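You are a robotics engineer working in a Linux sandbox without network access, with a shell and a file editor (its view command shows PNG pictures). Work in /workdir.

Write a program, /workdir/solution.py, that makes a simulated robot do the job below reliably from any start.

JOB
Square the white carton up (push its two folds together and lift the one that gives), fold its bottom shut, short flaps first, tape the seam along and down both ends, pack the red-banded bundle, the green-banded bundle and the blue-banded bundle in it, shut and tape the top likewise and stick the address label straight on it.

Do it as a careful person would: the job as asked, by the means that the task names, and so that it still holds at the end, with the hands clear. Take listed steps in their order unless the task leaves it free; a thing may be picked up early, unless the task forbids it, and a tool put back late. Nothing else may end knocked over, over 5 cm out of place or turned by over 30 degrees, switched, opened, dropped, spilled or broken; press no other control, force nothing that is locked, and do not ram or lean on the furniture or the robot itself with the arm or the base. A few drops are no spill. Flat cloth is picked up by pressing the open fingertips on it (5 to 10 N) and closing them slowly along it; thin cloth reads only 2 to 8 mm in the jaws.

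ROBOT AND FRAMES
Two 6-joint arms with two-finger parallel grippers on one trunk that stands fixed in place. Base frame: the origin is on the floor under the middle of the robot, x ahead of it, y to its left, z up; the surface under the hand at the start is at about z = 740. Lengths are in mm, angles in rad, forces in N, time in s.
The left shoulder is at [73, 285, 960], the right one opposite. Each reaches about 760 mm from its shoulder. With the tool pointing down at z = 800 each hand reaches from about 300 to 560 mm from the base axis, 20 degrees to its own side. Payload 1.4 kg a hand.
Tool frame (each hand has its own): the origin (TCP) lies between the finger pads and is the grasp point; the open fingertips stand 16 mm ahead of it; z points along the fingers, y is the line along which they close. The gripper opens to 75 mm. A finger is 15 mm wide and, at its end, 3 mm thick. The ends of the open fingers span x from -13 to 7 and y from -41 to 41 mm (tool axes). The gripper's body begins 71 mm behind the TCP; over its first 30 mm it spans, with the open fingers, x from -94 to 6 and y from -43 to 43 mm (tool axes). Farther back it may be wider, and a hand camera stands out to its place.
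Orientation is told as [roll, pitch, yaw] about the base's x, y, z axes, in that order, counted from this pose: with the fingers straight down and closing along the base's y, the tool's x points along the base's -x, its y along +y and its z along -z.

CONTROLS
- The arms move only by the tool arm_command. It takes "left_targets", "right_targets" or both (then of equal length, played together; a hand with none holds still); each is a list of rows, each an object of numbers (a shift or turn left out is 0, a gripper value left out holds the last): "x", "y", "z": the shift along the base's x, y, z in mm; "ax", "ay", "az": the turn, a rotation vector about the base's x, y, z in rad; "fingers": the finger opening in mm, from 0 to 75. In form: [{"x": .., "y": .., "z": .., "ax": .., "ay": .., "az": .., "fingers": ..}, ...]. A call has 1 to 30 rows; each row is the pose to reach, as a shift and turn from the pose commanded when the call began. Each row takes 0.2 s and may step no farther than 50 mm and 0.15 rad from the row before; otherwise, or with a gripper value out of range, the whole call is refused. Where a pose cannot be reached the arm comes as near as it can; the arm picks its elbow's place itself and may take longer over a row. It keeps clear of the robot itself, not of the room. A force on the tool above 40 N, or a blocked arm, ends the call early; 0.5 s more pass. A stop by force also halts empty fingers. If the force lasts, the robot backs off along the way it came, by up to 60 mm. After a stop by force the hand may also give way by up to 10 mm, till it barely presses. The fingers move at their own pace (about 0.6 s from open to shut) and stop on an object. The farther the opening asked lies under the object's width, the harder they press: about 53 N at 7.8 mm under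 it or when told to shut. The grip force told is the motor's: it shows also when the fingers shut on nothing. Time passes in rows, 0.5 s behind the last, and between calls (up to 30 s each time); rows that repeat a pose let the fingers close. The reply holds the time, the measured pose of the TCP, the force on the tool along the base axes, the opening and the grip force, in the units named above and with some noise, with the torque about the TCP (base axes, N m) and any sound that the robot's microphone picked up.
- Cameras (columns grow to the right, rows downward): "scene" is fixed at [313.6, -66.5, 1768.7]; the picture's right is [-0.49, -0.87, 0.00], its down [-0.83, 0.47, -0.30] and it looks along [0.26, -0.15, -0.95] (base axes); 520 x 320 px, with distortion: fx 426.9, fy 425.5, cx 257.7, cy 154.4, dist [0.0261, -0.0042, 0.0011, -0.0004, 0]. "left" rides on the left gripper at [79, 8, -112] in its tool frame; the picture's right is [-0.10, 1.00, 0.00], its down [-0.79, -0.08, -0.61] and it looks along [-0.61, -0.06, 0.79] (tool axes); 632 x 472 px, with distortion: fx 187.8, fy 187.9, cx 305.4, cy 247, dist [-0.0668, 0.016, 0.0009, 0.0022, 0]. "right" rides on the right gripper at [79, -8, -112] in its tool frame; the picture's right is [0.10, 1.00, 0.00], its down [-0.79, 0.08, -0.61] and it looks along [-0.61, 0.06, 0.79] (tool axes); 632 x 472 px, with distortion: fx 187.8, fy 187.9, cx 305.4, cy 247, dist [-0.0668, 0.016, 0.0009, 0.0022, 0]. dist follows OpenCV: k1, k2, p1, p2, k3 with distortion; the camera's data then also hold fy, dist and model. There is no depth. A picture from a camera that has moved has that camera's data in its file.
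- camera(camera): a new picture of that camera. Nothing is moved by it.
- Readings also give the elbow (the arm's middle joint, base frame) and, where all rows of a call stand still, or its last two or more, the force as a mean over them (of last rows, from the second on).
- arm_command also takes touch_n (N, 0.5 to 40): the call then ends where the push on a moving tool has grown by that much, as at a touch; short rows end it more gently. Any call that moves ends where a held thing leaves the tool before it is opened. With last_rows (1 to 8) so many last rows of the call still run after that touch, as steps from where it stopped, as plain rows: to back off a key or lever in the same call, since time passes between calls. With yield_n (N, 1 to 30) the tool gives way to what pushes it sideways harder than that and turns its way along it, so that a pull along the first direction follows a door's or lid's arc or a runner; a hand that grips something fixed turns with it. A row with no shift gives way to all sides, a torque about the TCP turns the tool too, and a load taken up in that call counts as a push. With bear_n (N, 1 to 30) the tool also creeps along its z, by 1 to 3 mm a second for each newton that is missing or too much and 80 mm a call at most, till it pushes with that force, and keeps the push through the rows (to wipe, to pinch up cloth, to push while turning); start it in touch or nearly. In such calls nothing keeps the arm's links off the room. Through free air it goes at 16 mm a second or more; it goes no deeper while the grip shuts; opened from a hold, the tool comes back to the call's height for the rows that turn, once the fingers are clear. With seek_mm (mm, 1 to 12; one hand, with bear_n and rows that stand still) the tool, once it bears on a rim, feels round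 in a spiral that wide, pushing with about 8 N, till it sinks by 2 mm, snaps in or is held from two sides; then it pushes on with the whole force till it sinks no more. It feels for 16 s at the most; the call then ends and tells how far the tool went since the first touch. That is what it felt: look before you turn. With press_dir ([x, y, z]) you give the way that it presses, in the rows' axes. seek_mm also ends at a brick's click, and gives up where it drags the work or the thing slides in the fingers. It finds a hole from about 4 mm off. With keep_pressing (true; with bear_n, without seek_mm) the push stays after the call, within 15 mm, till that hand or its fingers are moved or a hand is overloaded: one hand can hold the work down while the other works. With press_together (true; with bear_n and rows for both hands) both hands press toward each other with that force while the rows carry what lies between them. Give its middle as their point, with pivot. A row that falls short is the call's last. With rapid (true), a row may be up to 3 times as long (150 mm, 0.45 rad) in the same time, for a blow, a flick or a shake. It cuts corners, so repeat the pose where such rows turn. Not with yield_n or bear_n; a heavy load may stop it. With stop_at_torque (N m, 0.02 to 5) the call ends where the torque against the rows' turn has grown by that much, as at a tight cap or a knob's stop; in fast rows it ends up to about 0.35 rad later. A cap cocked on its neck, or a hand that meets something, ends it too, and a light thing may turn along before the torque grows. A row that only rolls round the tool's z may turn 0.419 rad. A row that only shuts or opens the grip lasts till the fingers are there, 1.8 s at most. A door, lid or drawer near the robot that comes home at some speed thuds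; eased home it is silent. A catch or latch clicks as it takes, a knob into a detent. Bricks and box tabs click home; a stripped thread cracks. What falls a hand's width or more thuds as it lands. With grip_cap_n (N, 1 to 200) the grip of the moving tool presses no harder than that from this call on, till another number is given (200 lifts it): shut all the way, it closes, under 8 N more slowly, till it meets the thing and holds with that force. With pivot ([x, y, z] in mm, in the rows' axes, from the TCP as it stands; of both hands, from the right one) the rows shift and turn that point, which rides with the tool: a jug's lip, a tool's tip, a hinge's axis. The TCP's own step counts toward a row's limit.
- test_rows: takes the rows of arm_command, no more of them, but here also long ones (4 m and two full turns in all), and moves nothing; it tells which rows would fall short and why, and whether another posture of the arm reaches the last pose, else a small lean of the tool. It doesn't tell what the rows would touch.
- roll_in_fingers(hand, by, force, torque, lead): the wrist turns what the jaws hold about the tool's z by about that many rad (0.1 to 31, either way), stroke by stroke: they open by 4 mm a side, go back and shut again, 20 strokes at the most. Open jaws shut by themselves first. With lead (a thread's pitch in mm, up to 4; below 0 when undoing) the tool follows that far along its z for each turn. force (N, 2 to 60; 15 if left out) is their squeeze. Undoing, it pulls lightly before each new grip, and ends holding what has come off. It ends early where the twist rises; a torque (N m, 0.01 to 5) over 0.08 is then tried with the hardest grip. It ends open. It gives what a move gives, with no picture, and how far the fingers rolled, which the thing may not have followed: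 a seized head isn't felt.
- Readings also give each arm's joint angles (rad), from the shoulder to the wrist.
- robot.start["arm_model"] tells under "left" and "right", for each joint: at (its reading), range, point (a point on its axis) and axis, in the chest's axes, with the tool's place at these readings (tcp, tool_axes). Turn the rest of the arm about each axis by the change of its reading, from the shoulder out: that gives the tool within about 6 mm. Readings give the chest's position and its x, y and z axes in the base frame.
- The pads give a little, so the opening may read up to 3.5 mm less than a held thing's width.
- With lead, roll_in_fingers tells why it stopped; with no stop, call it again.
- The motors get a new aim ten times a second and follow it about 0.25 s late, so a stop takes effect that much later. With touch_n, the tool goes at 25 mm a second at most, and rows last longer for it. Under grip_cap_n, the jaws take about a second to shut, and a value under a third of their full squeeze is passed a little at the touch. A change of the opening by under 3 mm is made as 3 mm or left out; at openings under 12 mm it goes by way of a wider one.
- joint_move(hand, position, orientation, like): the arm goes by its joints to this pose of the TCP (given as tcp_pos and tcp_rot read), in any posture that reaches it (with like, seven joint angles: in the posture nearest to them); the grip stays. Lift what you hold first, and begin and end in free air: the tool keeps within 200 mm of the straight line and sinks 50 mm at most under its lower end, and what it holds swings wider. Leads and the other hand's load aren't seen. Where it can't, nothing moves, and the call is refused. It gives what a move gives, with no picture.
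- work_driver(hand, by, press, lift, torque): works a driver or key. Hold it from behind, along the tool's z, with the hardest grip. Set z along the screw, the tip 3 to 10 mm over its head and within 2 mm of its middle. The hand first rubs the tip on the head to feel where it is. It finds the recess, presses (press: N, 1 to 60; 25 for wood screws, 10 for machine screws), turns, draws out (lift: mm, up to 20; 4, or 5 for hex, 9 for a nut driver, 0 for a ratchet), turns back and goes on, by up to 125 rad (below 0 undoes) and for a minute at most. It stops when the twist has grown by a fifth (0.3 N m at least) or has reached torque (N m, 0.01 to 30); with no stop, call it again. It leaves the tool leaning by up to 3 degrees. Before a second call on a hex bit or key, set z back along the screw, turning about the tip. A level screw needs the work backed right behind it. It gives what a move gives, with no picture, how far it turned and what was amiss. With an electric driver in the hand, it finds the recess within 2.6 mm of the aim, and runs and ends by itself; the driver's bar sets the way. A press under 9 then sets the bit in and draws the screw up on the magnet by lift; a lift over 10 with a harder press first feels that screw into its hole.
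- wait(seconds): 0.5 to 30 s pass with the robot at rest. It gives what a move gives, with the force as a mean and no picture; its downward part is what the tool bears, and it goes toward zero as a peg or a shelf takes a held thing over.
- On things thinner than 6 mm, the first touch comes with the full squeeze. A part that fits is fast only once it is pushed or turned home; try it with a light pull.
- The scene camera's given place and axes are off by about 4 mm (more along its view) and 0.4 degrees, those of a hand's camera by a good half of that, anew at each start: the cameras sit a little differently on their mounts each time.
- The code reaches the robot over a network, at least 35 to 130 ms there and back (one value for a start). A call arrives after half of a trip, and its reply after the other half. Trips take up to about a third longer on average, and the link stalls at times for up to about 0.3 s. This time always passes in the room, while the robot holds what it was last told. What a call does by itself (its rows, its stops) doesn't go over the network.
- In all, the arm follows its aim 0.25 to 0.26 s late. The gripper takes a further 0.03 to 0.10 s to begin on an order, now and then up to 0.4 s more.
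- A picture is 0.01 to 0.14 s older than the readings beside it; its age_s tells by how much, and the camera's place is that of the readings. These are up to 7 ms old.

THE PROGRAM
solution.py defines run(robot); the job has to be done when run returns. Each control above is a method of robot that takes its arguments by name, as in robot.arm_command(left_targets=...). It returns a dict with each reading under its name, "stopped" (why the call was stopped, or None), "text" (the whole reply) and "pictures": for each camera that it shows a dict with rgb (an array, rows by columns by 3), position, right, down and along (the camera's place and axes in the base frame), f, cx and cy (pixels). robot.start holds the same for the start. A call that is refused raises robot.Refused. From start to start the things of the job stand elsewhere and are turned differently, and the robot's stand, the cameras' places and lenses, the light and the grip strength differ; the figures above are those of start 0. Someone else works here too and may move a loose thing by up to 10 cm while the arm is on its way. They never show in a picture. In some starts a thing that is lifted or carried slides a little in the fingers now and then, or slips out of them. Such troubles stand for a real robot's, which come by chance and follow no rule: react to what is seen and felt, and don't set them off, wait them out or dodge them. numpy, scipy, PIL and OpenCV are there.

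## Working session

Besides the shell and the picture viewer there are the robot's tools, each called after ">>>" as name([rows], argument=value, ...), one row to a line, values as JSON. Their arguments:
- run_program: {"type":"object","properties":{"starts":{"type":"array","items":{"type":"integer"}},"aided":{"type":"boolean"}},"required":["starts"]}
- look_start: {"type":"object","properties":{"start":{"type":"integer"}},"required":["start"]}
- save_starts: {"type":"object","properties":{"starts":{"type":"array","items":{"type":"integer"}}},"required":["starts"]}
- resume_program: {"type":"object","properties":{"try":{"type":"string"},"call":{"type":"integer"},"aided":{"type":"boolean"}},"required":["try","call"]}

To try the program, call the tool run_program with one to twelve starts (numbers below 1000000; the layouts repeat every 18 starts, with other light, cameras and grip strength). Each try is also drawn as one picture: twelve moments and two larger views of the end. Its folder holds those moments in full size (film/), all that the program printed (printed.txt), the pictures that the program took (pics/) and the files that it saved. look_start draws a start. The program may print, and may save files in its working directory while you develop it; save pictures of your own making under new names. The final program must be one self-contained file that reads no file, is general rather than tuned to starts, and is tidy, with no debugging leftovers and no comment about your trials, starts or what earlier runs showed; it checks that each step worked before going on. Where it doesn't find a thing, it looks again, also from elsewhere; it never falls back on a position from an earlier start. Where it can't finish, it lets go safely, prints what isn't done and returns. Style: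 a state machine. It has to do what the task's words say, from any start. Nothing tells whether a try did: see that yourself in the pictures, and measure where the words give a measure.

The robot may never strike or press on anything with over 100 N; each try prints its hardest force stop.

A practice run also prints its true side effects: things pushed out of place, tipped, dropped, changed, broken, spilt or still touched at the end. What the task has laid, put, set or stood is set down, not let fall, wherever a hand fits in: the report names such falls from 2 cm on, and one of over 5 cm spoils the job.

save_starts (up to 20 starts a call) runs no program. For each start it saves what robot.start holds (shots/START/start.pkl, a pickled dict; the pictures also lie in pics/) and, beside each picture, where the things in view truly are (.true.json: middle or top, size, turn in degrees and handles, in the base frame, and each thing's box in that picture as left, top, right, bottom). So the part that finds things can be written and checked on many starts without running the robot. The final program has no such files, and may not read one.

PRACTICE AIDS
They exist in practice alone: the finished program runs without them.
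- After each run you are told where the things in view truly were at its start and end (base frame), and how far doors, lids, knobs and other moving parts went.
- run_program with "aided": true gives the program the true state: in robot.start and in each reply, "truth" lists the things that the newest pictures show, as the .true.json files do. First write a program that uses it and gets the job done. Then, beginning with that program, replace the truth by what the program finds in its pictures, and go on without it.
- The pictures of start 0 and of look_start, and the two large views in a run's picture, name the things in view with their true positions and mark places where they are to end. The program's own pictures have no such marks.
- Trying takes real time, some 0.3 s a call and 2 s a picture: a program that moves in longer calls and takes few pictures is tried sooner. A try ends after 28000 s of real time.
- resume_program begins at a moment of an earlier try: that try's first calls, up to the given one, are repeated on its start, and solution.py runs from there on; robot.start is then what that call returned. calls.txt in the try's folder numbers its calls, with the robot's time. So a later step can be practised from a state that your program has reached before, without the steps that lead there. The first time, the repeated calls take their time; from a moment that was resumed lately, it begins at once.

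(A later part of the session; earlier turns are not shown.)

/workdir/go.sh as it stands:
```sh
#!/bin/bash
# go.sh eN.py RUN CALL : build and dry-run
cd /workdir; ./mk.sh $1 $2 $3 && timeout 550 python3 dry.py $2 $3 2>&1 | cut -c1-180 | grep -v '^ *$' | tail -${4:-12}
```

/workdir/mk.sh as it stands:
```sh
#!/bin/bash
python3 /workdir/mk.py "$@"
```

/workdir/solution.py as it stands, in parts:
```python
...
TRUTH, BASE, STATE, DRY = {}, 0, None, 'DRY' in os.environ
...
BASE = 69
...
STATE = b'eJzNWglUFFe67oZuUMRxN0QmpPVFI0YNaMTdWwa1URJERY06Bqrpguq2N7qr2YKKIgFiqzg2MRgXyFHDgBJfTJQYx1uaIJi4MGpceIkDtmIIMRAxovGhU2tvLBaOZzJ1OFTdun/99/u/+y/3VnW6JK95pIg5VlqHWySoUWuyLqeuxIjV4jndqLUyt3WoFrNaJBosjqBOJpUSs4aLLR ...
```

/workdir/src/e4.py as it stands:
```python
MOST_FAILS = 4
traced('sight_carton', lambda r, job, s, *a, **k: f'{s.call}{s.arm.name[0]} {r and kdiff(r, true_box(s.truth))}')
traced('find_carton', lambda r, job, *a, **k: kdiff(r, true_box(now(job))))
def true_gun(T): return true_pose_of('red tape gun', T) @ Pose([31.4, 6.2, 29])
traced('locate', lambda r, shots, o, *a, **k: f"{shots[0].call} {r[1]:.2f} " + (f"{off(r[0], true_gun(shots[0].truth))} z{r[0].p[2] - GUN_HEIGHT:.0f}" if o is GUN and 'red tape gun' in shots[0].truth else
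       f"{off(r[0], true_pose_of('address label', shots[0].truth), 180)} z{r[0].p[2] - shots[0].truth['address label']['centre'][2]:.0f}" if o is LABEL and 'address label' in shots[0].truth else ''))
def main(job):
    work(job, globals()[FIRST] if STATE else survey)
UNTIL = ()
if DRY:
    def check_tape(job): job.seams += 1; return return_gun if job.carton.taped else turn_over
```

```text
truly, at the end (base frame, mm): white carton middle [405.0, -184.0, 742.0], turned -108.0 degrees; red-banded bundle middle [120.0, 80.0, 873.0], turned -12.0 degrees; white carton inside top [362.0, -170.0, 818.0], turned -108.0 degrees; green-banded bundle middle [124.0, -17.0, 873.0], turned 167.0 degrees; blue-banded bundle middle [133.0, -110.0, 873.0], turned 166.0 degrees; address label middle [632.0, -171.0, 815.0], turned -129.0 degrees; white carton left wall middle [415.0, -150.0, 748.0], turned to 2.0 degrees (shut 90.0, open 0.0); white carton right bottom flap middle [268.0, -335.0, 744.0], turned to -0.0 degrees (shut 90.0, open 0.0); white carton back wall middle [359.0, -327.0, 751.0], turned to 178.0 degrees (shut 90.0, open 0.0); white carton right top flap middle [430.0, -386.0, 744.0], turned to -0.0 degrees (shut 90.0, open 0.0); white carton left top flap middle [496.0, -176.0, 748.0], turned to 0.0 degrees (shut 90.0, open 0.0); white carton left bottom flap middle [334.0, -125.0, 748.0], turned to 0.0 degrees (shut 90.0, open 0.0); white carton back bottom flap middle [275.0, -300.0, 751.0], turned to 0.0 degrees (shut 90.0, open 0.0); white carton back top flap middle [444.0, -354.0, 751.0], turned to 0.0 degrees (shut 90.0, open 0.0); white carton front top flap middle [489.0, -211.0, 742.0], turned to 0.1 degrees (shut 90.0, open 0.0); white carton front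 bottom flap middle [320.0, -157.0, 742.0], turned to 0.1 degrees (shut 90.0, open 0.0)
truly, parts that move: white carton left wall turns from 90 (shut) to 0 (open) degrees: 2 at the start, 2 to 2 on the way, 2 at the end; white carton left bottom flap turns from 90 (shut) to 0 (open) degrees: 0 at the start, 0 to 0 on the way, 0 at the end; white carton front bottom flap turns from 90 (shut) to 0 (open) degrees: 0 at the start, 0 to 0.1 on the way, 0.1 at the end; white carton left top flap turns from 90 (shut) to 0 (open) degrees: 0 at the start, 0 to 0 on the way, 0 at the end; white carton front top flap turns from 90 (shut) to 0 (open) degrees: 0 at the start, 0 to 0.1 on the way, 0.1 at the end; white carton back wall turns from 90 (shut) to 0 (open) degrees: 178 at the start, 178 to 178 on the way, 178 at the end; white carton back bottom flap turns from 90 (shut) to 0 (open) degrees: 0 at the start, 0 to 0 on the way, 0 at the end; white carton back top flap turns from 90 (shut) to 0 (open) degrees: 0 at the start, 0 to 0 on the way, 0 at the end

start 121: the program ran to its end; ended at 336 s after 139 calls; force stops 0; side effects: bundle red is still touched; bundle green is still touched; bundle blue is still touched; picture: runs/115_start121/film.png
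truly, at the start (base frame, mm): red-banded bundle middle [554.0, -24.0, 757.0], turned 110.0 degrees; white carton inside top [300.0, -204.0, 818.0], turned -134.0 degrees; green-banded bundle middle [442.0, -66.0, 757.0], turned -23.0 degrees; blue-banded bundle middle [532.0, -218.0, 757.0], turned 125.0 degrees; address label middle [667.0, -176.0, 815.0], turned -138.0 degrees; white carton front top flap middle [397.0, -296.0, 742.0], turned to 0.0 degrees (shut 90.0, open 0.0); white carton back top flap middle [292.0, -404.0, 751.0], turned to 0.0 degrees (shut 90.0, open 0.0); white carton left top flap middle [418.0, -268.0, 748.0], turned to 0.0 degrees (shut 90.0, open 0.0); white carton back wall middle [229.0, -342.0, 751.0], turned to 178.0 degrees (shut 90.0, open 0.0); white carton left wall middle [357.0, -209.0, 748.0], turned to 2.0 degrees (shut 90.0, open 0.0); carton leaflet middle [522.0, -499.0, 873.0], turned -136.0 degrees; white carton left bottom flap middle [296.0, -150.0, 748.0], turned to 0.0 degrees (shut 90.0, open 0.0); white carton front bottom flap middle [269.0, -173.0, 742.0], turned to 0.0 degrees (shut 90.0, open 0.0); white carton back bottom flap middle [165.0, -281.0, 751.0], turned to 0.0 degrees (shut 90.0, open 0.0); red tape gun middle [121.0, -594.0, 769.0], turned -29.0 degrees; label feeder middle [685.0, -195.0, 777.0], turned -138.0 degrees
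truly, at the end (base frame, mm): white carton middle [382.0, -159.0, 742.0], turned -107.0 degrees; red-banded bundle middle [106.0, -7.0, 873.0], turned 4.0 degrees; white carton inside top [339.0, -146.0, 818.0], turned -107.0 degrees; green-banded bundle middle [130.0, 80.0, 873.0], turned -17.0 degrees; blue-banded bundle middle [127.0, -109.0, 873.0], turned 163.0 degrees; address label middle [667.0, -176.0, 815.0], turned -138.0 degrees; white carton back wall middle [348.0, -271.0, 839.0], turned to 141.3 degrees (shut 90.0, open 0.0); white carton back top flap middle [433.0, -297.0, 839.0], turned to 0.0 degrees (shut 90.0, open 0.0); white carton back bottom flap middle [263.0, -246.0, 839.0], turned to 0.0 degrees (shut 90.0, open 0.0); white carton left wall middle [397.0, -109.0, 792.0], turned to 38.7 degrees (shut 90.0, open 0.0); white carton right bottom flap middle [252.0, -297.0, 789.0], turned to -0.0 degrees (shut 90.0, open 0.0); white carton left top flap middle [478.0, -133.0, 792.0], turned to 0.0 degrees (shut 90.0, open 0.0); white carton left bottom flap middle [316.0, -84.0, 792.0], turned to 0.0 degrees (shut 90.0, open 0.0); white carton front top flap middle [467.0, -185.0, 742.0], turned to 0.1 degrees (shut 90.0, open 0.0); white carton front bottom flap middle [297.0, -134.0, 742.0], turned to 0.0 degrees (shut 90.0, open 0.0); carton leaflet middle [522.0, -499.0, 873.0], turned -136.0 degrees
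truly, parts that move: white carton front top flap turns from 90 (shut) to 0 (open) degrees: 0 at the start, 0 to 0.1 on the way, 0.1 at the end; white carton back top flap turns from 90 (shut) to 0 (open) degrees: 0 at the start, 0 to 0 on the way, 0 at the end; white carton left top flap turns from 90 (shut) to 0 (open) degrees: 0 at the start, 0 to 0 on the way, 0 at the end; white carton back wall turns from 90 (shut) to 0 (open) degrees: 178 at the start, 89.1 to 178 on the way, 141.3 at the end; white carton left wall turns from 90 (shut) to 0 (open) degrees: 2 at the start, 2 to 90.9 on the way, 38.7 at the end; white carton left bottom flap turns from 90 (shut) to 0 (open) degrees: 0 at the start, 0 to 0 on the way, 0 at the end; white carton front bottom flap turns from 90 (shut) to 0 (open) degrees: 0 at the start, 0 to 0 on the way, 0 at the end; white carton back bottom flap turns from 90 (shut) to 0 (open) degrees: 0 at the start, 0 to 0 on the way, 0 at the end

start 124: the program ran to its end; ended at 175 s after 93 calls; force stops 0; side effects: bundle red is still touched; bundle green is still touched; bundle blue is still touched; picture: runs/115_start124/film.png
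truly, at the start (base frame, mm): white carton middle [331.0, -301.0, 742.0], turned -124.0 degrees; red-banded bundle middle [580.0, -15.0, 757.0], turned 122.0 degrees; white carton inside top [294.0, -276.0, 818.0], turned -124.0 degrees; green-banded bundle middle [369.0, -58.0, 757.0], turned -133.0 degrees; blue-banded bundle middle [483.0, -144.0, 757.0], turned -157.0 degrees; address label middle [680.0, -128.0, 815.0], turned -164.0 degrees; white carton left bottom flap middle [280.0, -224.0, 748.0], turned to 0.0 degrees (shut 90.0, open 0.0); white carton left wall middle [350.0, -272.0, 748.0], turned to 2.0 degrees (shut 90.0, open 0.0); white carton front bottom flap middle [257.0, -251.0, 742.0], turned to 0.0 degrees (shut 90.0, open 0.0); white carton left top flap middle [421.0, -319.0, 748.0], turned to 0.0 degrees (shut 90.0, open 0.0); white carton front top flap middle [404.0, -350.0, 742.0], turned to 0.0 degrees (shut 90.0, open 0.0); white carton back bottom flap middle [173.0, -375.0, 751.0], turned to 0.0 degrees (shut 90.0, open 0.0); white carton back wall middle [247.0, -425.0, 751.0], turned to 178.0 degrees (shut 90.0, open 0.0); white carton back top flap middle [320.0, -475.0, 751.0], turned to 0.0 degrees (shut 90.0, open 0.0); carton leaflet middle [491.0, -555.0, 873.0], turned -133.0 degrees
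truly, at the end (base frame, mm): white carton middle [393.0, -131.0, 742.0], turned -96.0 degrees; red-banded bundle middle [96.0, -33.0, 873.0], turned -3.0 degrees; white carton inside top [349.0, -126.0, 818.0], turned -96.0 degrees; green-banded bundle middle [124.0, 63.0, 873.0], turned 164.0 degrees; blue-banded bundle middle [139.0, -91.0, 887.0], turned -175.0 degrees; address label middle [680.0, -128.0, 815.0], turned -164.0 degrees; white carton left wall middle [397.0, -96.0, 748.0], turned to 2.0 degrees (shut 90.0, open 0.0); white carton right wall middle [373.0, -315.0, 744.0], turned to 2.0 degrees (shut 90.0, open 0.0); white carton left top flap middle [482.0, -105.0, 748.0], turned to 0.0 degrees (shut 90.0, open 0.0); white carton right bottom flap middle [288.0, -305.0, 744.0], turned to -0.0 degrees (shut 90.0, open 0.0); white carton left bottom flap middle [313.0, -86.0, 748.0], turned to 0.0 degrees (shut 90.0, open 0.0); white carton back wall middle [377.0, -280.0, 751.0], turned to 178.0 degrees (shut 90.0, open 0.0); white carton front top flap middle [482.0, -141.0, 742.0], turned to 0.1 degrees (shut 90.0, open 0.0); white carton back bottom flap middle [288.0, -270.0, 751.0], turned to 0.0 degrees (shut 90.0, open 0.0); white carton front bottom flap middle [305.0, -121.0, 742.0], turned to 0.1 degrees (shut 90.0, open 0.0); white carton right top flap middle [457.0, -324.0, 744.0], turned to -0.0 degrees (shut 90.0, open 0.0)
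truly, parts that move: white carton left bottom flap turns from 90 (shut) to 0 (open) degrees: 0 at the start, 0 to 0 on the way, 0 at the end; white carton left wall turns from 90 (shut) to 0 (open) degrees: 2 at the start, 2 to 2 on the way, 2 at the end; white carton front bottom flap turns from 90 (shut) to 0 (open) degrees: 0 at the start, 0 to 0.1 on the way, 0.1 at the end; white carton left top flap turns from 90 (shut) to 0 (open) degrees: 0 at the start, 0 to 0 on the way, 0 at the end; white carton front top flap turns from 90 (shut) to 0 (open) degrees: 0 at the start, 0 to 0.1 on the way, 0.1 at the end; white carton back bottom flap turns from 90 (shut) to 0 (open) degrees: 0 at the start, 0 to 0 on the way, 0 at the end; white carton back wall turns from 90 (shut) to 0 (open) degrees: 178 at the start, 178 to 178 on the way, 178 at the end; white carton back top flap turns from 90 (shut) to 0 (open) degrees: 0 at the start, 0 to 0 on the way, 0 at the end

start 114: the program ran to its end; ended at 120 s after 66 calls; force stops 0; side effects: bundle green is still touched; picture: runs/115_start114/film.png
truly, at the start (base frame, mm): red-banded bundle middle [506.0, -210.0, 757.0], turned -76.0 degrees; white carton inside top [280.0, -216.0, 818.0], turned -135.0 degrees; green-banded bundle middle [407.0, -18.0, 757.0], turned 102.0 degrees; blue-banded bundle middle [508.0, 81.0, 757.0], turned -119.0 degrees; address label middle [590.0, -110.0, 815.0], turned -135.0 degrees; white carton left wall middle [336.0, -223.0, 748.0], turned to 2.0 degrees (shut 90.0, open 0.0); white carton back wall middle [205.0, -354.0, 751.0], turned to 178.0 degrees (shut 90.0, open 0.0); white carton front bottom flap middle [248.0, -185.0, 742.0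], turned to 0.0 degrees (shut 90.0, open 0.0); white carton front top flap middle [374.0, -310.0, 742.0], turned to 0.0 degrees (shut 90.0, open 0.0); white carton left bottom flap middle [276.0, -163.0, 748.0], turned to 0.0 degrees (shut 90.0, open 0.0); white carton left top flap middle [396.0, -283.0, 748.0], turned to 0.0 degrees (shut 90.0, open 0.0); white carton back bottom flap middle [142.0, -291.0, 751.0], turned to 0.0 degrees (shut 90.0, open 0.0); white carton back top flap middle [268.0, -416.0, 751.0], turned to 0.0 degrees (shut 90.0, open 0.0); carton leaflet middle [505.0, -547.0, 873.0], turned -135.0 degrees; label feeder middle [609.0, -128.0, 777.0], turned -135.0 degrees; red tape gun middle [30.0, -548.0, 769.0], turned -35.0 degrees
truly, at the end (base frame, mm): white carton middle [311.0, -248.0, 742.0], turned -135.0 degrees; red-banded bundle middle [540.0, -204.0, 757.0], turned -65.0 degrees; green-banded bundle middle [117.0, -26.0, 873.0], turned 1.0 degrees; blue-banded bundle middle [508.0, 81.0, 757.0], turned -119.0 degrees; address label middle [590.0, -109.0, 815.0], turned -135.0 degrees; label feeder middle [609.0, -128.0, 777.0], turned -135.0 degrees; white carton left bottom flap middle [276.0, -163.0, 748.0], turned to 0.0 degrees (shut 90.0, open 0.0); white carton left wall middle [336.0, -223.0, 748.0], turned to 2.0 degrees (shut 90.0, open 0.0); white carton left top flap middle [396.0, -283.0, 748.0], turned to 0.0 degrees (shut 90.0, open 0.0); white carton front bottom flap middle [248.0, -185.0, 742.0], turned to 0.0 degrees (shut 90.0, open 0.0); white carton front top flap middle [374.0, -310.0, 742.0], turned to 0.0 degrees (shut 90.0, open 0.0)
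truly, parts that move: white carton left wall turns from 90 (shut) to 0 (open) degrees: 2 at the start, 2 to 2 on the way, 2 at the end; white carton back wall turns from 90 (shut) to 0 (open) degrees: 178 at the start, 178 to 178 on the way, 178 at the end; white carton front bottom flap turns from 90 (shut) to 0 (open) degrees: 0 at the start, 0 to 0 on the way, 0 at the end; white carton front top flap turns from 90 (shut) to 0 (open) degrees: 0 at the start, 0 to 0 on the way, 0 at the end; white carton left bottom flap turns from 90 (shut) to 0 (open) degrees: 0 at the start, 0 to 0 on the way, 0 at the end; white carton left top flap turns from 90 (shut) to 0 (open) degrees: 0 at the start, 0 to 0 on the way, 0 at the end; white carton back bottom flap turns from 90 (shut) to 0 (open) degrees: 0 at the start, 0 to 0 on the way, 0 at the end; white carton back top flap turns from 90 (shut) to 0 (open) degrees: 0 at the start, 0 to 0 on the way, 0 at the end

start 116: the program ran to its end; ended at 362 s after 166 calls; force stops 0; side effects: bundle red is still touched; bundle green is still touched; bundle blue is still touched; picture: runs/115_start116/film.png
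truly, at the start (base frame, mm): white carton middle [256.0, -212.0, 742.0], turned -128.0 degrees; red-banded bundle middle [496.0, 60.0, 757.0], turned -149.0 degrees; white carton inside top [221.0, -184.0, 818.0], turned -128.0 degrees; green-banded bundle middle [533.0, -80.0, 757.0], turned 131.0 degrees; blue-banded bundle middle [448.0, -121.0, 757.0], turned -61.0 degrees; address label middle [660.0, -149.0, 815.0], turned -109.0 degrees; white carton front top flap middle [326.0, -267.0, 742.0], turned to 0.0 degrees (shut 90.0, open 0.0); white carton left top flap middle [345.0, -237.0, 748.0], turned to 0.0 degrees (shut 90.0, open 0.0); white carton left wall middle [278.0, -184.0, 748.0], turned to 2.0 degrees (shut 90.0, open 0.0); white carton back top flap middle [233.0, -384.0, 751.0], turned to 0.0 degrees (shut 90.0, open 0.0); white carton back wall middle [163.0, -329.0, 751.0], turned to 178.0 degrees (shut 90.0, open 0.0); white carton left bottom flap middle [212.0, -131.0, 748.0], turned to 0.0 degrees (shut 90.0, open 0.0); white carton front bottom flap middle [187.0, -156.0, 742.0], turned to 0.0 degrees (shut 90.0, open 0.0); white carton back bottom flap middle [93.0, -274.0, 751.0], turned to 0.0 degrees (shut 90.0, open 0.0); carton leaflet middle [509.0, -486.0, 873.0], turned -126.0 degrees
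truly, at the end (base frame, mm): white carton middle [381.0, -176.0, 842.0], turned -109.0 degrees; red-banded bundle middle [134.0, 82.0, 873.0], turned 163.0 degrees; white carton inside top [317.0, -227.0, 875.0], turned -109.0 degrees; green-banded bundle middle [135.0, -10.0, 873.0], turned -15.0 degrees; blue-banded bundle middle [130.0, -104.0, 873.0], turned -16.0 degrees; address label middle [660.0, -149.0, 815.0], turned -109.0 degrees; white carton left bottom flap middle [291.0, -176.0, 944.0], turned to 0.0 degrees (shut 90.0, open 0.0); white carton left wall middle [372.0, -203.0, 944.0], turned to 64.5 degrees (shut 90.0, open 0.0); white carton front bottom flap middle [297.0, -147.0, 842.0], turned to 0.3 degrees (shut 90.0, open 0.0); white carton left top flap middle [452.0, -231.0, 944.0], turned to 0.0 degrees (shut 90.0, open 0.0); white carton front top flap middle [465.0, -204.0, 842.0], turned to 0.2 degrees (shut 90.0, open 0.0); white carton back bottom flap middle [248.0, -293.0, 844.0], turned to -1.3 degrees (shut 90.0, open 0.0); white carton back wall middle [332.0, -321.0, 844.0], turned to 115.5 degrees (shut 90.0, open 0.0); white carton back top flap middle [416.0, -350.0, 844.0], turned to -0.9 degrees (shut 90.0, open 0.0); white carton right bottom flap middle [261.0, -266.0, 742.0], turned to 0.8 degrees (shut 90.0, open 0.0); white carton right wall middle [341.0, -293.0, 742.0], turned to 64.5 degrees (shut 90.0, open 0.0)
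truly, parts that move: white carton front top flap turns from 90 (shut) to 0 (open) degrees: 0 at the start, 0 to 0.3 on the way, 0.2 at the end; white carton left top flap turns from 90 (shut) to 0 (open) degrees: 0 at the start, 0 to 0 on the way, 0 at the end; white carton left wall turns from 90 (shut) to 0 (open) degrees: 2 at the start, 2 to 135.1 on the way, 64.5 at the end; white carton back top flap turns from 90 (shut) to 0 (open) degrees: 0 at the start, -1.9 to 0 on the way, -0.9 at the end; white carton back wall turns from 90 (shut) to 0 (open) degrees: 178 at the start, 45 to 178 on the way, 115.5 at the end; white carton left bottom flap turns from 90 (shut) to 0 (open) degrees: 0 at the start, 0 to 0 on the way, 0 at the end; white carton front bottom flap turns from 90 (shut) to 0 (open) degrees: 0 at the start, 0 to 0.3 on the way, 0.3 at the end; white carton back bottom flap turns from 90 (shut) to 0 (open) degrees: 0 at the start, -1.4 to 0 on the way, -1.3 at the end

start 118: the program ran to its end; ended at 128 s after 68 calls; force stops 0; side effects: bundle green is still touched; bundle blue is still touched; picture: runs/115_start118/film.png
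truly, at the start (base frame, mm): white carton middle [350.0, -273.0, 742.0], turned -122.0 degrees; red-banded bundle middle [695.0, -18.0, 757.0], turned -32.0 degrees; white carton inside top [312.0, -249.0, 818.0], turned -122.0 degrees; green-banded bundle middle [455.0, -52.0, 757.0], turned 50.0 degrees; blue-banded bundle middle [544.0, -158.0, 757.0], turned -145.0 degrees; address label middle [645.0, -217.0, 815.0], turned -109.0 degrees; white carton front bottom flap middle [275.0, -226.0, 742.0], turned to 0.0 degrees (shut 90.0, open 0.0); white carton left bottom flap middle [297.0, -198.0, 748.0], turned to 0.0 degrees (shut 90.0, open 0.0); white carton left wall middle [369.0, -243.0, 748.0], turned to 2.0 degrees (shut 90.0, open 0.0); white carton back bottom flap middle [195.0, -353.0, 751.0], turned to 0.0 degrees (shut 90.0, open 0.0); white carton back wall middle [271.0, -400.0, 751.0], turned to 178.0 degrees (shut 90.0, open 0.0); white carton right bottom flap middle [180.0, -385.0, 744.0], turned to -0.0 degrees (shut 90.0, open 0.0); white carton front top flap middle [425.0, -320.0, 742.0], turned to 0.0 degrees (shut 90.0, open 0.0); white carton left top flap middle [441.0, -288.0, 748.0], turned to 0.0 degrees (shut 90.0, open 0.0); white carton right wall middle [252.0, -430.0, 744.0], turned to 2.0 degrees (shut 90.0, open 0.0); white carton back top flap middle [346.0, -447.0, 751.0], turned to 0.0 degrees (shut 90.0, open 0.0)
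truly, at the end (base frame, mm): white carton middle [350.0, -273.0, 742.0], turned -122.0 degrees; red-banded bundle middle [695.0, -18.0, 757.0], turned -32.0 degrees; white carton inside top [312.0, -249.0, 818.0], turned -122.0 degrees; green-banded bundle middle [126.0, -5.0, 873.0], turned -13.0 degrees; blue-banded bundle middle [124.0, 90.0, 873.0], turned -14.0 degrees; address label middle [645.0, -217.0, 815.0], turned -109.0 degrees; white carton back wall middle [271.0, -400.0, 751.0], turned to 178.0 degrees (shut 90.0, open 0.0); white carton back top flap middle [346.0, -447.0, 751.0], turned to 0.0 degrees (shut 90.0, open 0.0); white carton right wall middle [252.0, -430.0, 744.0], turned to 2.0 degrees (shut 90.0, open 0.0); white carton right top flap middle [324.0, -475.0, 744.0], turned to -0.0 degrees (shut 90.0, open 0.0); white carton back bottom flap middle [195.0, -353.0, 751.0], turned to 0.0 degrees (shut 90.0, open 0.0); white carton right bottom flap middle [180.0, -385.0, 744.0], turned to -0.0 degrees (shut 90.0, open 0.0); red tape gun middle [193.0, -615.0, 769.0], turned -49.0 degrees; white carton front top flap middle [425.0, -320.0, 742.0], turned to 0.0 degrees (shut 90.0, open 0.0); white carton left wall middle [369.0, -243.0, 748.0], turned to 2.0 degrees (shut 90.0, open 0.0); white carton left top flap middle [441.0, -288.0, 748.0], turned to 0.0 degrees (shut 90.0, open 0.0)
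truly, parts that move: white carton front bottom flap turns from 90 (shut) to 0 (open) degrees: 0 at the start, 0 to 0 on the way, 0 at the end; white carton left bottom flap turns from 90 (shut) to 0 (open) degrees: 0 at the start, 0 to 0 on the way, 0 at the end; white carton left wall turns from 90 (shut) to 0 (open) degrees: 2 at the start, 2 to 2 on the way, 2 at the end; white carton back bottom flap turns from 90 (shut) to 0 (open) degrees: 0 at the start, 0 to 0 on the way, 0 at the end; white carton back wall turns from 90 (shut) to 0 (open) degrees: 178 at the start, 178 to 178 on the way, 178 at the end; white carton right bottom flap turns from 90 (shut) to 0 (open) degrees: -0 at the start, -0 to -0 on the way, -0 at the end; white carton front top flap turns from 90 (shut) to 0 (open) degrees: 0 at the start, 0 to 0 on the way, 0 at the end; white carton left top flap turns from 90 (shut) to 0 (open) degrees: 0 at the start, 0 to 0 on the way, 0 at the end
```

```bash
cd /workdir && grep -n "^BASE\|^STATE" solution.py | cut -c1-80; head -3 runs/115_start117/printed.txt; echo './mk.sh $1' >> go.sh; ./mk.sh e4.py; grep -c "^BASE\|^STATE" solution.py; rm -rf runs/115_*
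```

```text
3224:BASE = 69
3226:STATE = b'eJzNWglUFFe67oZuUMRxN0QmpPVFI0YNaMTdWwa1URJERY06Bqrpguq2N7qr2YKKI
[69] -> shelve t=0 real=0
SHORT 70 right row 5 (row 5: joint 4 at its end (1 is at the shoulder); short by 9.0 mm and 0.122 rad)
SHORT 74 left  row 5 (row 5: joint 4 at its end (1 is at the shoulder); short by 33.0 mm and 0.07 rad)
0
```

>>> run_program(starts=[117,120,122,113,112,115,111,121,124,114,116,118], aided=true)

```text
start 117: the program ran to its end; ended at 685 s after 263 calls; force stops 0; side effects: bundle red is still touched; bundle green is still touched; bundle blue is still touched; picture: runs/116_start117/film.png
truly, at the start (base frame, mm): red-banded bundle middle [495.0, 30.0, 757.0], turned 66.0 degrees; white carton inside top [345.0, -142.0, 818.0], turned -135.0 degrees; green-banded bundle middle [691.0, 24.0, 757.0], turned -104.0 degrees; blue-banded bundle middle [598.0, -149.0, 757.0], turned -34.0 degrees; address label middle [735.0, -76.0, 815.0], turned -134.0 degrees; white carton left bottom flap middle [341.0, -89.0, 748.0], turned to 0.0 degrees (shut 90.0, open 0.0); white carton front bottom flap middle [313.0, -111.0, 742.0], turned to 0.0 degrees (shut 90.0, open 0.0); white carton back wall middle [271.0, -280.0, 751.0], turned to 178.0 degrees (shut 90.0, open 0.0); white carton back top flap middle [334.0, -343.0, 751.0], turned to 0.0 degrees (shut 90.0, open 0.0); white carton back bottom flap middle [208.0, -218.0, 751.0], turned to 0.0 degrees (shut 90.0, open 0.0); white carton left wall middle [401.0, -149.0, 748.0], turned to 2.0 degrees (shut 90.0, open 0.0); white carton front top flap middle [439.0, -236.0, 742.0], turned to 0.0 degrees (shut 90.0, open 0.0); white carton left top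 flap middle [461.0, -208.0, 748.0], turned to 0.0 degrees (shut 90.0, open 0.0); carton leaflet middle [576.0, -476.0, 873.0], turned -135.0 degrees; red tape gun middle [146.0, -551.0, 769.0], turned -23.0 degrees
truly, at the end (base frame, mm): white carton middle [429.0, 4.0, 742.0], turned -105.0 degrees; red-banded bundle middle [122.0, -11.0, 873.0], turned -14.0 degrees; white carton inside top [386.0, 15.0, 818.0], turned -105.0 degrees; green-banded bundle middle [126.0, 86.0, 873.0], turned -11.0 degrees; blue-banded bundle middle [122.0, -102.0, 873.0], turned 165.0 degrees; address label middle [735.0, -76.0, 815.0], turned -134.0 degrees; white carton back bottom flap middle [310.0, -100.0, 820.0], turned to 0.0 degrees (shut 90.0, open 0.0); white carton right bottom flap middle [303.0, -145.0, 779.0], turned to -0.0 degrees (shut 90.0, open 0.0); white carton back wall middle [396.0, -122.0, 820.0], turned to 150.1 degrees (shut 90.0, open 0.0); white carton left bottom flap middle [359.0, 69.0, 783.0], turned to 0.0 degrees (shut 90.0, open 0.0); white carton front bottom flap middle [343.0, 26.0, 742.0], turned to 0.6 degrees (shut 90.0, open 0.0); white carton back top flap middle [482.0, -145.0, 820.0], turned to 0.1 degrees (shut 90.0, open 0.0); white carton left wall middle [441.0, 48.0, 783.0], turned to 29.9 degrees (shut 90.0, open 0.0); white carton right top flap middle [467.0, -188.0, 779.0], turned to -0.0 degrees (shut 90.0, open 0.0); white carton left top flap middle [523.0, 27.0, 783.0], turned to 0.0 degrees (shut 90.0, open 0.0); white carton front top flap middle [515.0, -19.0, 742.0], turned to 1.0 degrees (shut 90.0, open 0.0)
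truly, parts that move: white carton left bottom flap turns from 90 (shut) to 0 (open) degrees: 0 at the start, 0 to 0 on the way, 0 at the end; white carton front bottom flap turns from 90 (shut) to 0 (open) degrees: 0 at the start, 0 to 0.6 on the way, 0.6 at the end; white carton back wall turns from 90 (shut) to 0 (open) degrees: 178 at the start, 88.9 to 178 on the way, 150.1 at the end; white carton back top flap turns from 90 (shut) to 0 (open) degrees: 0 at the start, 0 to 0.1 on the way, 0.1 at the end; white carton back bottom flap turns from 90 (shut) to 0 (open) degrees: 0 at the start, 0 to 0 on the way, 0 at the end; white carton left wall turns from 90 (shut) to 0 (open) degrees: 2 at the start, 2 to 91.1 on the way, 29.9 at the end; white carton front top flap turns from 90 (shut) to 0 (open) degrees: 0 at the start, 0 to 1 on the way, 1 at the end; white carton left top flap turns from 90 (shut) to 0 (open) degrees: 0 at the start, 0 to 0 on the way, 0 at the end

start 120: the program ran to its end; ended at 248 s after 120 calls; force stops 0; side effects: bundle green is still touched; bundle blue is still touched; picture: runs/116_start120/film.png
truly, at the start (base frame, mm): red-banded bundle middle [666.0, -37.0, 757.0], turned -79.0 degrees; white carton inside top [321.0, -184.0, 818.0], turned -121.0 degrees; green-banded bundle middle [521.0, -51.0, 757.0], turned 119.0 degrees; blue-banded bundle middle [588.0, -323.0, 757.0], turned 115.0 degrees; address label middle [741.0, -181.0, 815.0], turned -140.0 degrees; white carton left bottom flap middle [305.0, -133.0, 748.0], turned to 0.0 degrees (shut 90.0, open 0.0); white carton back wall middle [282.0, -335.0, 751.0], turned to 178.0 degrees (shut 90.0, open 0.0); white carton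 left wall middle [378.0, -176.0, 748.0], turned to 2.0 degrees (shut 90.0, open 0.0); white carton front bottom flap middle [284.0, -161.0, 742.0], turned to 0.0 degrees (shut 90.0, open 0.0); white carton back bottom flap middle [206.0, -289.0, 751.0], turned to 0.0 degrees (shut 90.0, open 0.0); white carton front top flap middle [436.0, -252.0, 742.0], turned to 0.0 degrees (shut 90.0, open 0.0); white carton left top flap middle [451.0, -220.0, 748.0], turned to 0.0 degrees (shut 90.0, open 0.0); white carton back top flap middle [358.0, -381.0, 751.0], turned to 0.0 degrees (shut 90.0, open 0.0); red tape gun middle [193.0, -541.0, 769.0], turned -36.0 degrees
truly, at the end (base frame, mm): red-banded bundle middle [725.0, -51.0, 757.0], turned -104.0 degrees; white carton inside top [321.0, -184.0, 818.0], turned -121.0 degrees; green-banded bundle middle [120.0, -7.0, 873.0], turned 15.0 degrees; blue-banded bundle middle [120.0, -103.0, 873.0], turned -180.0 degrees; address label middle [741.0, -181.0, 815.0], turned -140.0 degrees; red tape gun middle [193.0, -541.0, 769.0], turned -36.0 degrees; white carton back top flap middle [358.0, -381.0, 751.0], turned to 0.0 degrees (shut 90.0, open 0.0); white carton back wall middle [282.0, -335.0, 751.0], turned to 178.0 degrees (shut 90.0, open 0.0); white carton back bottom flap middle [206.0, -289.0, 751.0], turned to 0.0 degrees (shut 90.0, open 0.0)
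truly, parts that move: white carton left bottom flap turns from 90 (shut) to 0 (open) degrees: 0 at the start, 0 to 0 on the way, 0 at the end; white carton back wall turns from 90 (shut) to 0 (open) degrees: 178 at the start, 178 to 178 on the way, 178 at the end; white carton left wall turns from 90 (shut) to 0 (open) degrees: 2 at the start, 2 to 2 on the way, 2 at the end; white carton front bottom flap turns from 90 (shut) to 0 (open) degrees: 0 at the start, 0 to 0 on the way, 0 at the end; white carton back bottom flap turns from 90 (shut) to 0 (open) degrees: 0 at the start, 0 to 0 on the way, 0 at the end; white carton front top flap turns from 90 (shut) to 0 (open) degrees: 0 at the start, 0 to 0 on the way, 0 at the end; white carton left top flap turns from 90 (shut) to 0 (open) degrees: 0 at the start, 0 to 0 on the way, 0 at the end; white carton back top flap turns from 90 (shut) to 0 (open) degrees: 0 at the start, 0 to 0 on the way, 0 at the end

start 122: the program ran to its end; ended at 665 s after 258 calls; force stops 1, the hardest at 40 N; side effects: bundle red is still touched; bundle green is still touched; bundle blue is still touched; picture: runs/116_start122/film.png
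truly, at the start (base frame, mm): red-banded bundle middle [593.0, 50.0, 757.0], turned -37.0 degrees; white carton inside top [280.0, -216.0, 818.0], turned -135.0 degrees; green-banded bundle middle [368.0, -28.0, 757.0], turned -131.0 degrees; blue-banded bundle middle [453.0, -84.0, 757.0], turned 21.0 degrees; address label middle [590.0, -110.0, 815.0], turned -135.0 degrees; white carton left wall middle [336.0, -223.0, 748.0], turned to 2.0 degrees (shut 90.0, open 0.0); white carton front bottom flap middle [248.0, -185.0, 742.0], turned to 0.0 degrees (shut 90.0, open 0.0); white carton left bottom flap middle [276.0, -163.0, 748.0], turned to 0.0 degrees (shut 90.0, open 0.0); white carton front top flap middle [374.0, -310.0, 742.0], turned to 0.0 degrees (shut 90.0, open 0.0); white carton left top flap middle [396.0, -283.0, 748.0], turned to 0.0 degrees (shut 90.0, open 0.0); white carton back wall middle [205.0, -354.0, 751.0], turned to 178.0 degrees (shut 90.0, open 0.0); white carton back bottom flap middle [142.0, -291.0, 751.0], turned to 0.0 degrees (shut 90.0, open 0.0); white carton back top flap middle [268.0, -416.0, 751.0], turned to 0.0 degrees (shut 90.0, open 0.0); carton leaflet middle [505.0, -547.0, 873.0], turned -135.0 degrees; label feeder middle [609.0, -128.0, 777.0], turned -135.0 degrees; red tape gun middle [30.0, -548.0, 769.0], turned -35.0 degrees
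truly, at the end (base frame, mm): white carton middle [356.0, -163.0, 835.0], turned -98.0 degrees; red-banded bundle middle [119.0, 86.0, 873.0], turned -15.0 degrees; white carton inside top [303.0, -220.0, 877.0], turned -98.0 degrees; green-banded bundle middle [116.0, -12.0, 873.0], turned 165.0 degrees; blue-banded bundle middle [116.0, -107.0, 873.0], turned -15.0 degrees; address label middle [590.0, -110.0, 815.0], turned -135.0 degrees; white carton left bottom flap middle [269.0, -168.0, 930.0], turned to 1.6 degrees (shut 90.0, open 0.0); white carton left wall middle [353.0, -180.0, 931.0], turned to 57.5 degrees (shut 90.0, open 0.0); white carton front bottom flap middle [268.0, -150.0, 835.0], turned to 0.3 degrees (shut 90.0, open 0.0); white carton left top flap middle [438.0, -192.0, 930.0], turned to 1.0 degrees (shut 90.0, open 0.0); white carton front top flap middle [444.0, -176.0, 836.0], turned to 1.2 degrees (shut 90.0, open 0.0); white carton back bottom flap middle [247.0, -302.0, 838.0], turned to 0.0 degrees (shut 90.0, open 0.0); white carton back wall middle [335.0, -314.0, 838.0], turned to 122.5 degrees (shut 90.0, open 0.0); white carton back top flap middle [422.0, -327.0, 838.0], turned to -0.7 degrees (shut 90.0, open 0.0); white carton right bottom flap middle [253.0, -285.0, 743.0], turned to 1.3 degrees (shut 90.0, open 0.0); label feeder middle [609.0, -128.0, 777.0], turned -135.0 degrees
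truly, parts that move: white carton left wall turns from 90 (shut) to 0 (open) degrees: 2 at the start, 2 to 135 on the way, 57.5 at the end; white carton front bottom flap turns from 90 (shut) to 0 (open) degrees: 0 at the start, 0 to 0.3 on the way, 0.3 at the end; white carton left bottom flap turns from 90 (shut) to 0 (open) degrees: 0 at the start, 0 to 5 on the way, 1.6 at the end; white carton front top flap turns from 90 (shut) to 0 (open) degrees: 0 at the start, 0 to 1.2 on the way, 1.2 at the end; white carton left top flap turns from 90 (shut) to 0 (open) degrees: 0 at the start, 0 to 2.5 on the way, 1 at the end; white carton back wall turns from 90 (shut) to 0 (open) degrees: 178 at the start, 45 to 178 on the way, 122.5 at the end; white carton back bottom flap turns from 90 (shut) to 0 (open) degrees: 0 at the start, 0 to 0 on the way, 0 at the end; white carton back top flap turns from 90 (shut) to 0 (open) degrees: 0 at the start, -0.7 to 0 on the way, -0.7 at the end

start 113: the program ran to its end; ended at 569 s after 240 calls; force stops 1, the hardest at 43 N; side effects: bundle red is still touched; bundle green is still touched; bundle blue is still touched; picture: runs/116_start113/film.png
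truly, at the start (base frame, mm): red-banded bundle middle [563.0, 204.0, 757.0], turned -50.0 degrees; white carton inside top [319.0, -46.0, 818.0], turned -144.0 degrees; green-banded bundle middle [488.0, 94.0, 757.0], turned 78.0 degrees; blue-banded bundle middle [564.0, -19.0, 757.0], turned 108.0 degrees; address label middle [679.0, 99.0, 815.0], turned -129.0 degrees; carton leaflet middle [606.0, -317.0, 873.0], turned -119.0 degrees; white carton back top flap middle [275.0, -242.0, 751.0], turned to 0.0 degrees (shut 90.0, open 0.0); white carton front top flap middle [397.0, -154.0, 742.0], turned to 0.0 degrees (shut 90.0, open 0.0); white carton left top flap middle [423.0, -131.0, 748.0], turned to 0.0 degrees (shut 90.0, open 0.0); white carton left bottom flap middle [323.0, 7.0, 748.0], turned to 0.0 degrees (shut 90.0, open 0.0); white carton back wall middle [223.0, -170.0, 751.0], turned to 178.0 degrees (shut 90.0, open 0.0); white carton front bottom flap middle [293.0, -10.0, 742.0], turned to 0.0 degrees (shut 90.0, open 0.0); white carton left wall middle [373.0, -62.0, 748.0], turned to 2.0 degrees (shut 90.0, open 0.0); red tape gun middle [110.0, -450.0, 769.0], turned -22.0 degrees; white carton back bottom flap middle [171.0, -98.0, 751.0], turned to 0.0 degrees (shut 90.0, open 0.0); white carton right bottom flap middle [145.0, -122.0, 744.0], turned to -0.0 degrees (shut 90.0, open 0.0)
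truly, at the end (base frame, mm): white carton middle [400.0, -14.0, 742.0], turned -119.0 degrees; red-banded bundle middle [106.0, 84.0, 873.0], turned -15.0 degrees; white carton inside top [361.0, 8.0, 818.0], turned -119.0 degrees; green-banded bundle middle [104.0, -8.0, 873.0], turned -14.0 degrees; blue-banded bundle middle [106.0, -107.0, 873.0], turned 165.0 degrees; address label middle [679.0, 99.0, 815.0], turned -129.0 degrees; white carton left bottom flap middle [366.0, 101.0, 814.0], turned to 0.0 degrees (shut 90.0, open 0.0); white carton back bottom flap middle [294.0, -20.0, 884.0], turned to 0.6 degrees (shut 90.0, open 0.0); white carton left wall middle [441.0, 59.0, 814.0], turned to 67.6 degrees (shut 90.0, open 0.0); red tape gun middle [110.0, -450.0, 769.0], turned -22.0 degrees; white carton back wall middle [372.0, -63.0, 884.0], turned to 112.4 degrees (shut 90.0, open 0.0); white carton right top flap middle [405.0, -177.0, 812.0], turned to 1.0 degrees (shut 90.0, open 0.0); white carton front bottom flap middle [322.0, 30.0, 742.0], turned to 0.2 degrees (shut 90.0, open 0.0); white carton left top flap middle [515.0, 17.0, 814.0], turned to 0.0 degrees (shut 90.0, open 0.0); white carton right wall middle [331.0, -136.0, 812.0], turned to 67.6 degrees (shut 90.0, open 0.0); white carton back top flap middle [449.0, -107.0, 884.0], turned to 0.5 degrees (shut 90.0, open 0.0)
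truly, parts that move: white carton back top flap turns from 90 (shut) to 0 (open) degrees: 0 at the start, 0 to 0.5 on the way, 0.5 at the end; white carton front top flap turns from 90 (shut) to 0 (open) degrees: 0 at the start, 0 to 0.7 on the way, 0.4 at the end; white carton left top flap turns from 90 (shut) to 0 (open) degrees: 0 at the start, 0 to 0 on the way, 0 at the end; white carton left bottom flap turns from 90 (shut) to 0 (open) degrees: 0 at the start, 0 to 0 on the way, 0 at the end; white carton back wall turns from 90 (shut) to 0 (open) degrees: 178 at the start, 45 to 178 on the way, 112.4 at the end; white carton front bottom flap turns from 90 (shut) to 0 (open) degrees: 0 at the start, 0 to 0.3 on the way, 0.2 at the end; white carton left wall turns from 90 (shut) to 0 (open) degrees: 2 at the start, 2 to 135.1 on the way, 67.6 at the end; white carton back bottom flap turns from 90 (shut) to 0 (open) degrees: 0 at the start, 0 to 0.6 on the way, 0.6 at the end

start 112: the program ran to its end; ended at 634 s after 229 calls; force stops 0; side effects: bundle red is still touched; bundle green is still touched; bundle blue is still touched; picture: runs/116_start112/film.png
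truly, at the start (base frame, mm): red-banded bundle middle [577.0, -37.0, 757.0], turned -176.0 degrees; white carton inside top [356.0, -330.0, 818.0], turned -137.0 degrees; green-banded bundle middle [432.0, -158.0, 757.0], turned -129.0 degrees; blue-banded bundle middle [559.0, -253.0, 757.0], turned -47.0 degrees; address label middle [689.0, -204.0, 815.0], turned -125.0 degrees; white carton front bottom flap middle [326.0, -298.0, 742.0], turned to 0.0 degrees (shut 90.0, open 0.0); white carton left bottom flap middle [354.0, -277.0, 748.0], turned to 0.0 degrees (shut 90.0, open 0.0); white carton left wall middle [412.0, -338.0, 748.0], turned to 2.0 degrees (shut 90.0, open 0.0); white carton back bottom flap middle [217.0, -401.0, 751.0], turned to 0.0 degrees (shut 90.0, open 0.0); white carton back wall middle [278.0, -465.0, 751.0], turned to 178.0 degrees (shut 90.0, open 0.0); white carton left top flap middle [471.0, -400.0, 748.0], turned to 0.0 degrees (shut 90.0, open 0.0); white carton front top flap middle [448.0, -427.0, 742.0], turned to 0.0 degrees (shut 90.0, open 0.0); white carton right bottom flap middle [194.0, -428.0, 744.0], turned to -0.0 degrees (shut 90.0, open 0.0); white carton right wall middle [252.0, -490.0, 744.0], turned to 2.0 degrees (shut 90.0, open 0.0); white carton back top flap middle [339.0, -530.0, 751.0], turned to 0.0 degrees (shut 90.0, open 0.0); white carton right top flap middle [310.0, -551.0, 744.0], turned to -0.0 degrees (shut 90.0, open 0.0)
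truly, at the end (base frame, mm): white carton middle [394.0, -164.0, 742.0], turned -106.0 degrees; red-banded bundle middle [115.0, -10.0, 873.0], turned -15.0 degrees; white carton inside top [351.0, -151.0, 818.0], turned -106.0 degrees; blue-banded bundle middle [112.0, -103.0, 873.0], turned -15.0 degrees; address label middle [689.0, -204.0, 815.0], turned -125.0 degrees; white carton back wall middle [360.0, -279.0, 835.0], turned to 143.2 degrees (shut 90.0, open 0.0); white carton back bottom flap middle [275.0, -253.0, 835.0], turned to 0.0 degrees (shut 90.0, open 0.0); white carton back top flap middle [445.0, -304.0, 835.0], turned to 0.0 degrees (shut 90.0, open 0.0); white carton right wall middle [346.0, -328.0, 787.0], turned to 36.8 degrees (shut 90.0, open 0.0); white carton right bottom flap middle [264.0, -304.0, 787.0], turned to -0.0 degrees (shut 90.0, open 0.0); white carton right top flap middle [427.0, -352.0, 787.0], turned to -0.0 degrees (shut 90.0, open 0.0); red tape gun middle [126.0, -586.0, 769.0], turned -42.0 degrees; carton leaflet middle [523.0, -601.0, 873.0], turned -133.0 degrees
truly, parts that move: white carton front bottom flap turns from 90 (shut) to 0 (open) degrees: 0 at the start, 0 to 0.4 on the way, 0.4 at the end; white carton left bottom flap turns from 90 (shut) to 0 (open) degrees: 0 at the start, 0 to 0 on the way, 0 at the end; white carton left wall turns from 90 (shut) to 0 (open) degrees: 2 at the start, 2 to 91 on the way, 36.8 at the end; white carton back bottom flap turns from 90 (shut) to 0 (open) degrees: 0 at the start, 0 to 0 on the way, 0 at the end; white carton back wall turns from 90 (shut) to 0 (open) degrees: 178 at the start, 89 to 178 on the way, 143.2 at the end; white carton left top flap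 turns from 90 (shut) to 0 (open) degrees: 0 at the start, 0 to 0 on the way, 0 at the end; white carton front top flap turns from 90 (shut) to 0 (open) degrees: 0 at the start, 0 to 0.1 on the way, 0.1 at the end; white carton right bottom flap turns from 90 (shut) to 0 (open) degrees: -0 at the start, -0 to -0 on the way, -0 at the end

start 115: the program ran to its end; ended at 674 s after 247 calls; force stops 0; side effects: bundle red is still touched; bundle green is still touched; bundle blue is still touched; picture: runs/116_start115/film.png
truly, at the start (base frame, mm): red-banded bundle middle [593.0, 129.0, 757.0], turned -144.0 degrees; white carton inside top [389.0, -101.0, 818.0], turned -139.0 degrees; green-banded bundle middle [503.0, 47.0, 757.0], turned -130.0 degrees; blue-banded bundle middle [661.0, -11.0, 757.0], turned 154.0 degrees; address label middle [709.0, -129.0, 815.0], turned -126.0 degrees; white carton back wall middle [306.0, -234.0, 751.0], turned to 178.0 degrees (shut 90.0, open 0.0); white carton back top flap middle [365.0, -300.0, 751.0], turned to 0.0 degrees (shut 90.0, open 0.0); white carton front top flap middle [477.0, -201.0, 742.0], turned to 0.0 degrees (shut 90.0, open 0.0); white carton back bottom flap middle [247.0, -167.0, 751.0], turned to 0.0 degrees (shut 90.0, open 0.0); white carton left wall middle [445.0, -111.0, 748.0], turned to 2.0 degrees (shut 90.0, open 0.0); white carton left top flap middle [501.0, -175.0, 748.0], turned to 0.0 degrees (shut 90.0, open 0.0); white carton right bottom flap middle [224.0, -193.0, 744.0], turned to -0.0 degrees (shut 90.0, open 0.0); white carton front bottom flap middle [360.0, -68.0, 742.0], turned to 0.0 degrees (shut 90.0, open 0.0); white carton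 left bottom flap middle [389.0, -48.0, 748.0], turned to 0.0 degrees (shut 90.0, open 0.0); carton leaflet middle [609.0, -459.0, 873.0], turned -142.0 degrees; red tape gun middle [227.0, -513.0, 769.0], turned -44.0 degrees
truly, at the end (base frame, mm): white carton middle [418.0, -51.0, 742.0], turned -105.0 degrees; red-banded bundle middle [116.0, 80.0, 873.0], turned 165.0 degrees; white carton inside top [375.0, -40.0, 818.0], turned -105.0 degrees; green-banded bundle middle [113.0, -14.0, 873.0], turned -15.0 degrees; blue-banded bundle middle [113.0, -109.0, 873.0], turned 180.0 degrees; address label middle [709.0, -129.0, 815.0], turned -126.0 degrees; red tape gun middle [227.0, -513.0, 769.0], turned -44.0 degrees; white carton left bottom flap middle [349.0, 23.0, 794.0], turned to 0.0 degrees (shut 90.0, open 0.0); white carton back wall middle [389.0, -161.0, 843.0], turned to 139.3 degrees (shut 90.0, open 0.0); white carton back bottom flap middle [303.0, -139.0, 843.0], turned to 0.0 degrees (shut 90.0, open 0.0); white carton right wall middle [376.0, -214.0, 791.0], turned to 40.7 degrees (shut 90.0, open 0.0); white carton right bottom flap middle [294.0, -192.0, 791.0], turned to -0.0 degrees (shut 90.0, open 0.0); white carton left wall middle [432.0, 2.0, 794.0], turned to 40.7 degrees (shut 90.0, open 0.0); white carton back top flap middle [475.0, -183.0, 843.0], turned to 0.0 degrees (shut 90.0, open 0.0); white carton right top flap middle [458.0, -235.0, 791.0], turned to -0.0 degrees (shut 90.0, open 0.0)
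truly, parts that move: white carton back wall turns from 90 (shut) to 0 (open) degrees: 178 at the start, 89.2 to 178 on the way, 139.3 at the end; white carton back top flap turns from 90 (shut) to 0 (open) degrees: 0 at the start, 0 to 0 on the way, 0 at the end; white carton front top flap turns from 90 (shut) to 0 (open) degrees: 0 at the start, 0 to 0.1 on the way, 0.1 at the end; white carton back bottom flap turns from 90 (shut) to 0 (open) degrees: 0 at the start, 0 to 0 on the way, 0 at the end; white carton left wall turns from 90 (shut) to 0 (open) degrees: 2 at the start, 2 to 90.8 on the way, 40.7 at the end; white carton left top flap turns from 90 (shut) to 0 (open) degrees: 0 at the start, 0 to 0 on the way, 0 at the end; white carton right bottom flap turns from 90 (shut) to 0 (open) degrees: -0 at the start, -0 to -0 on the way, -0 at the end; white carton front bottom flap turns from 90 (shut) to 0 (open) degrees: 0 at the start, 0 to 0.1 on the way, 0.1 at the end

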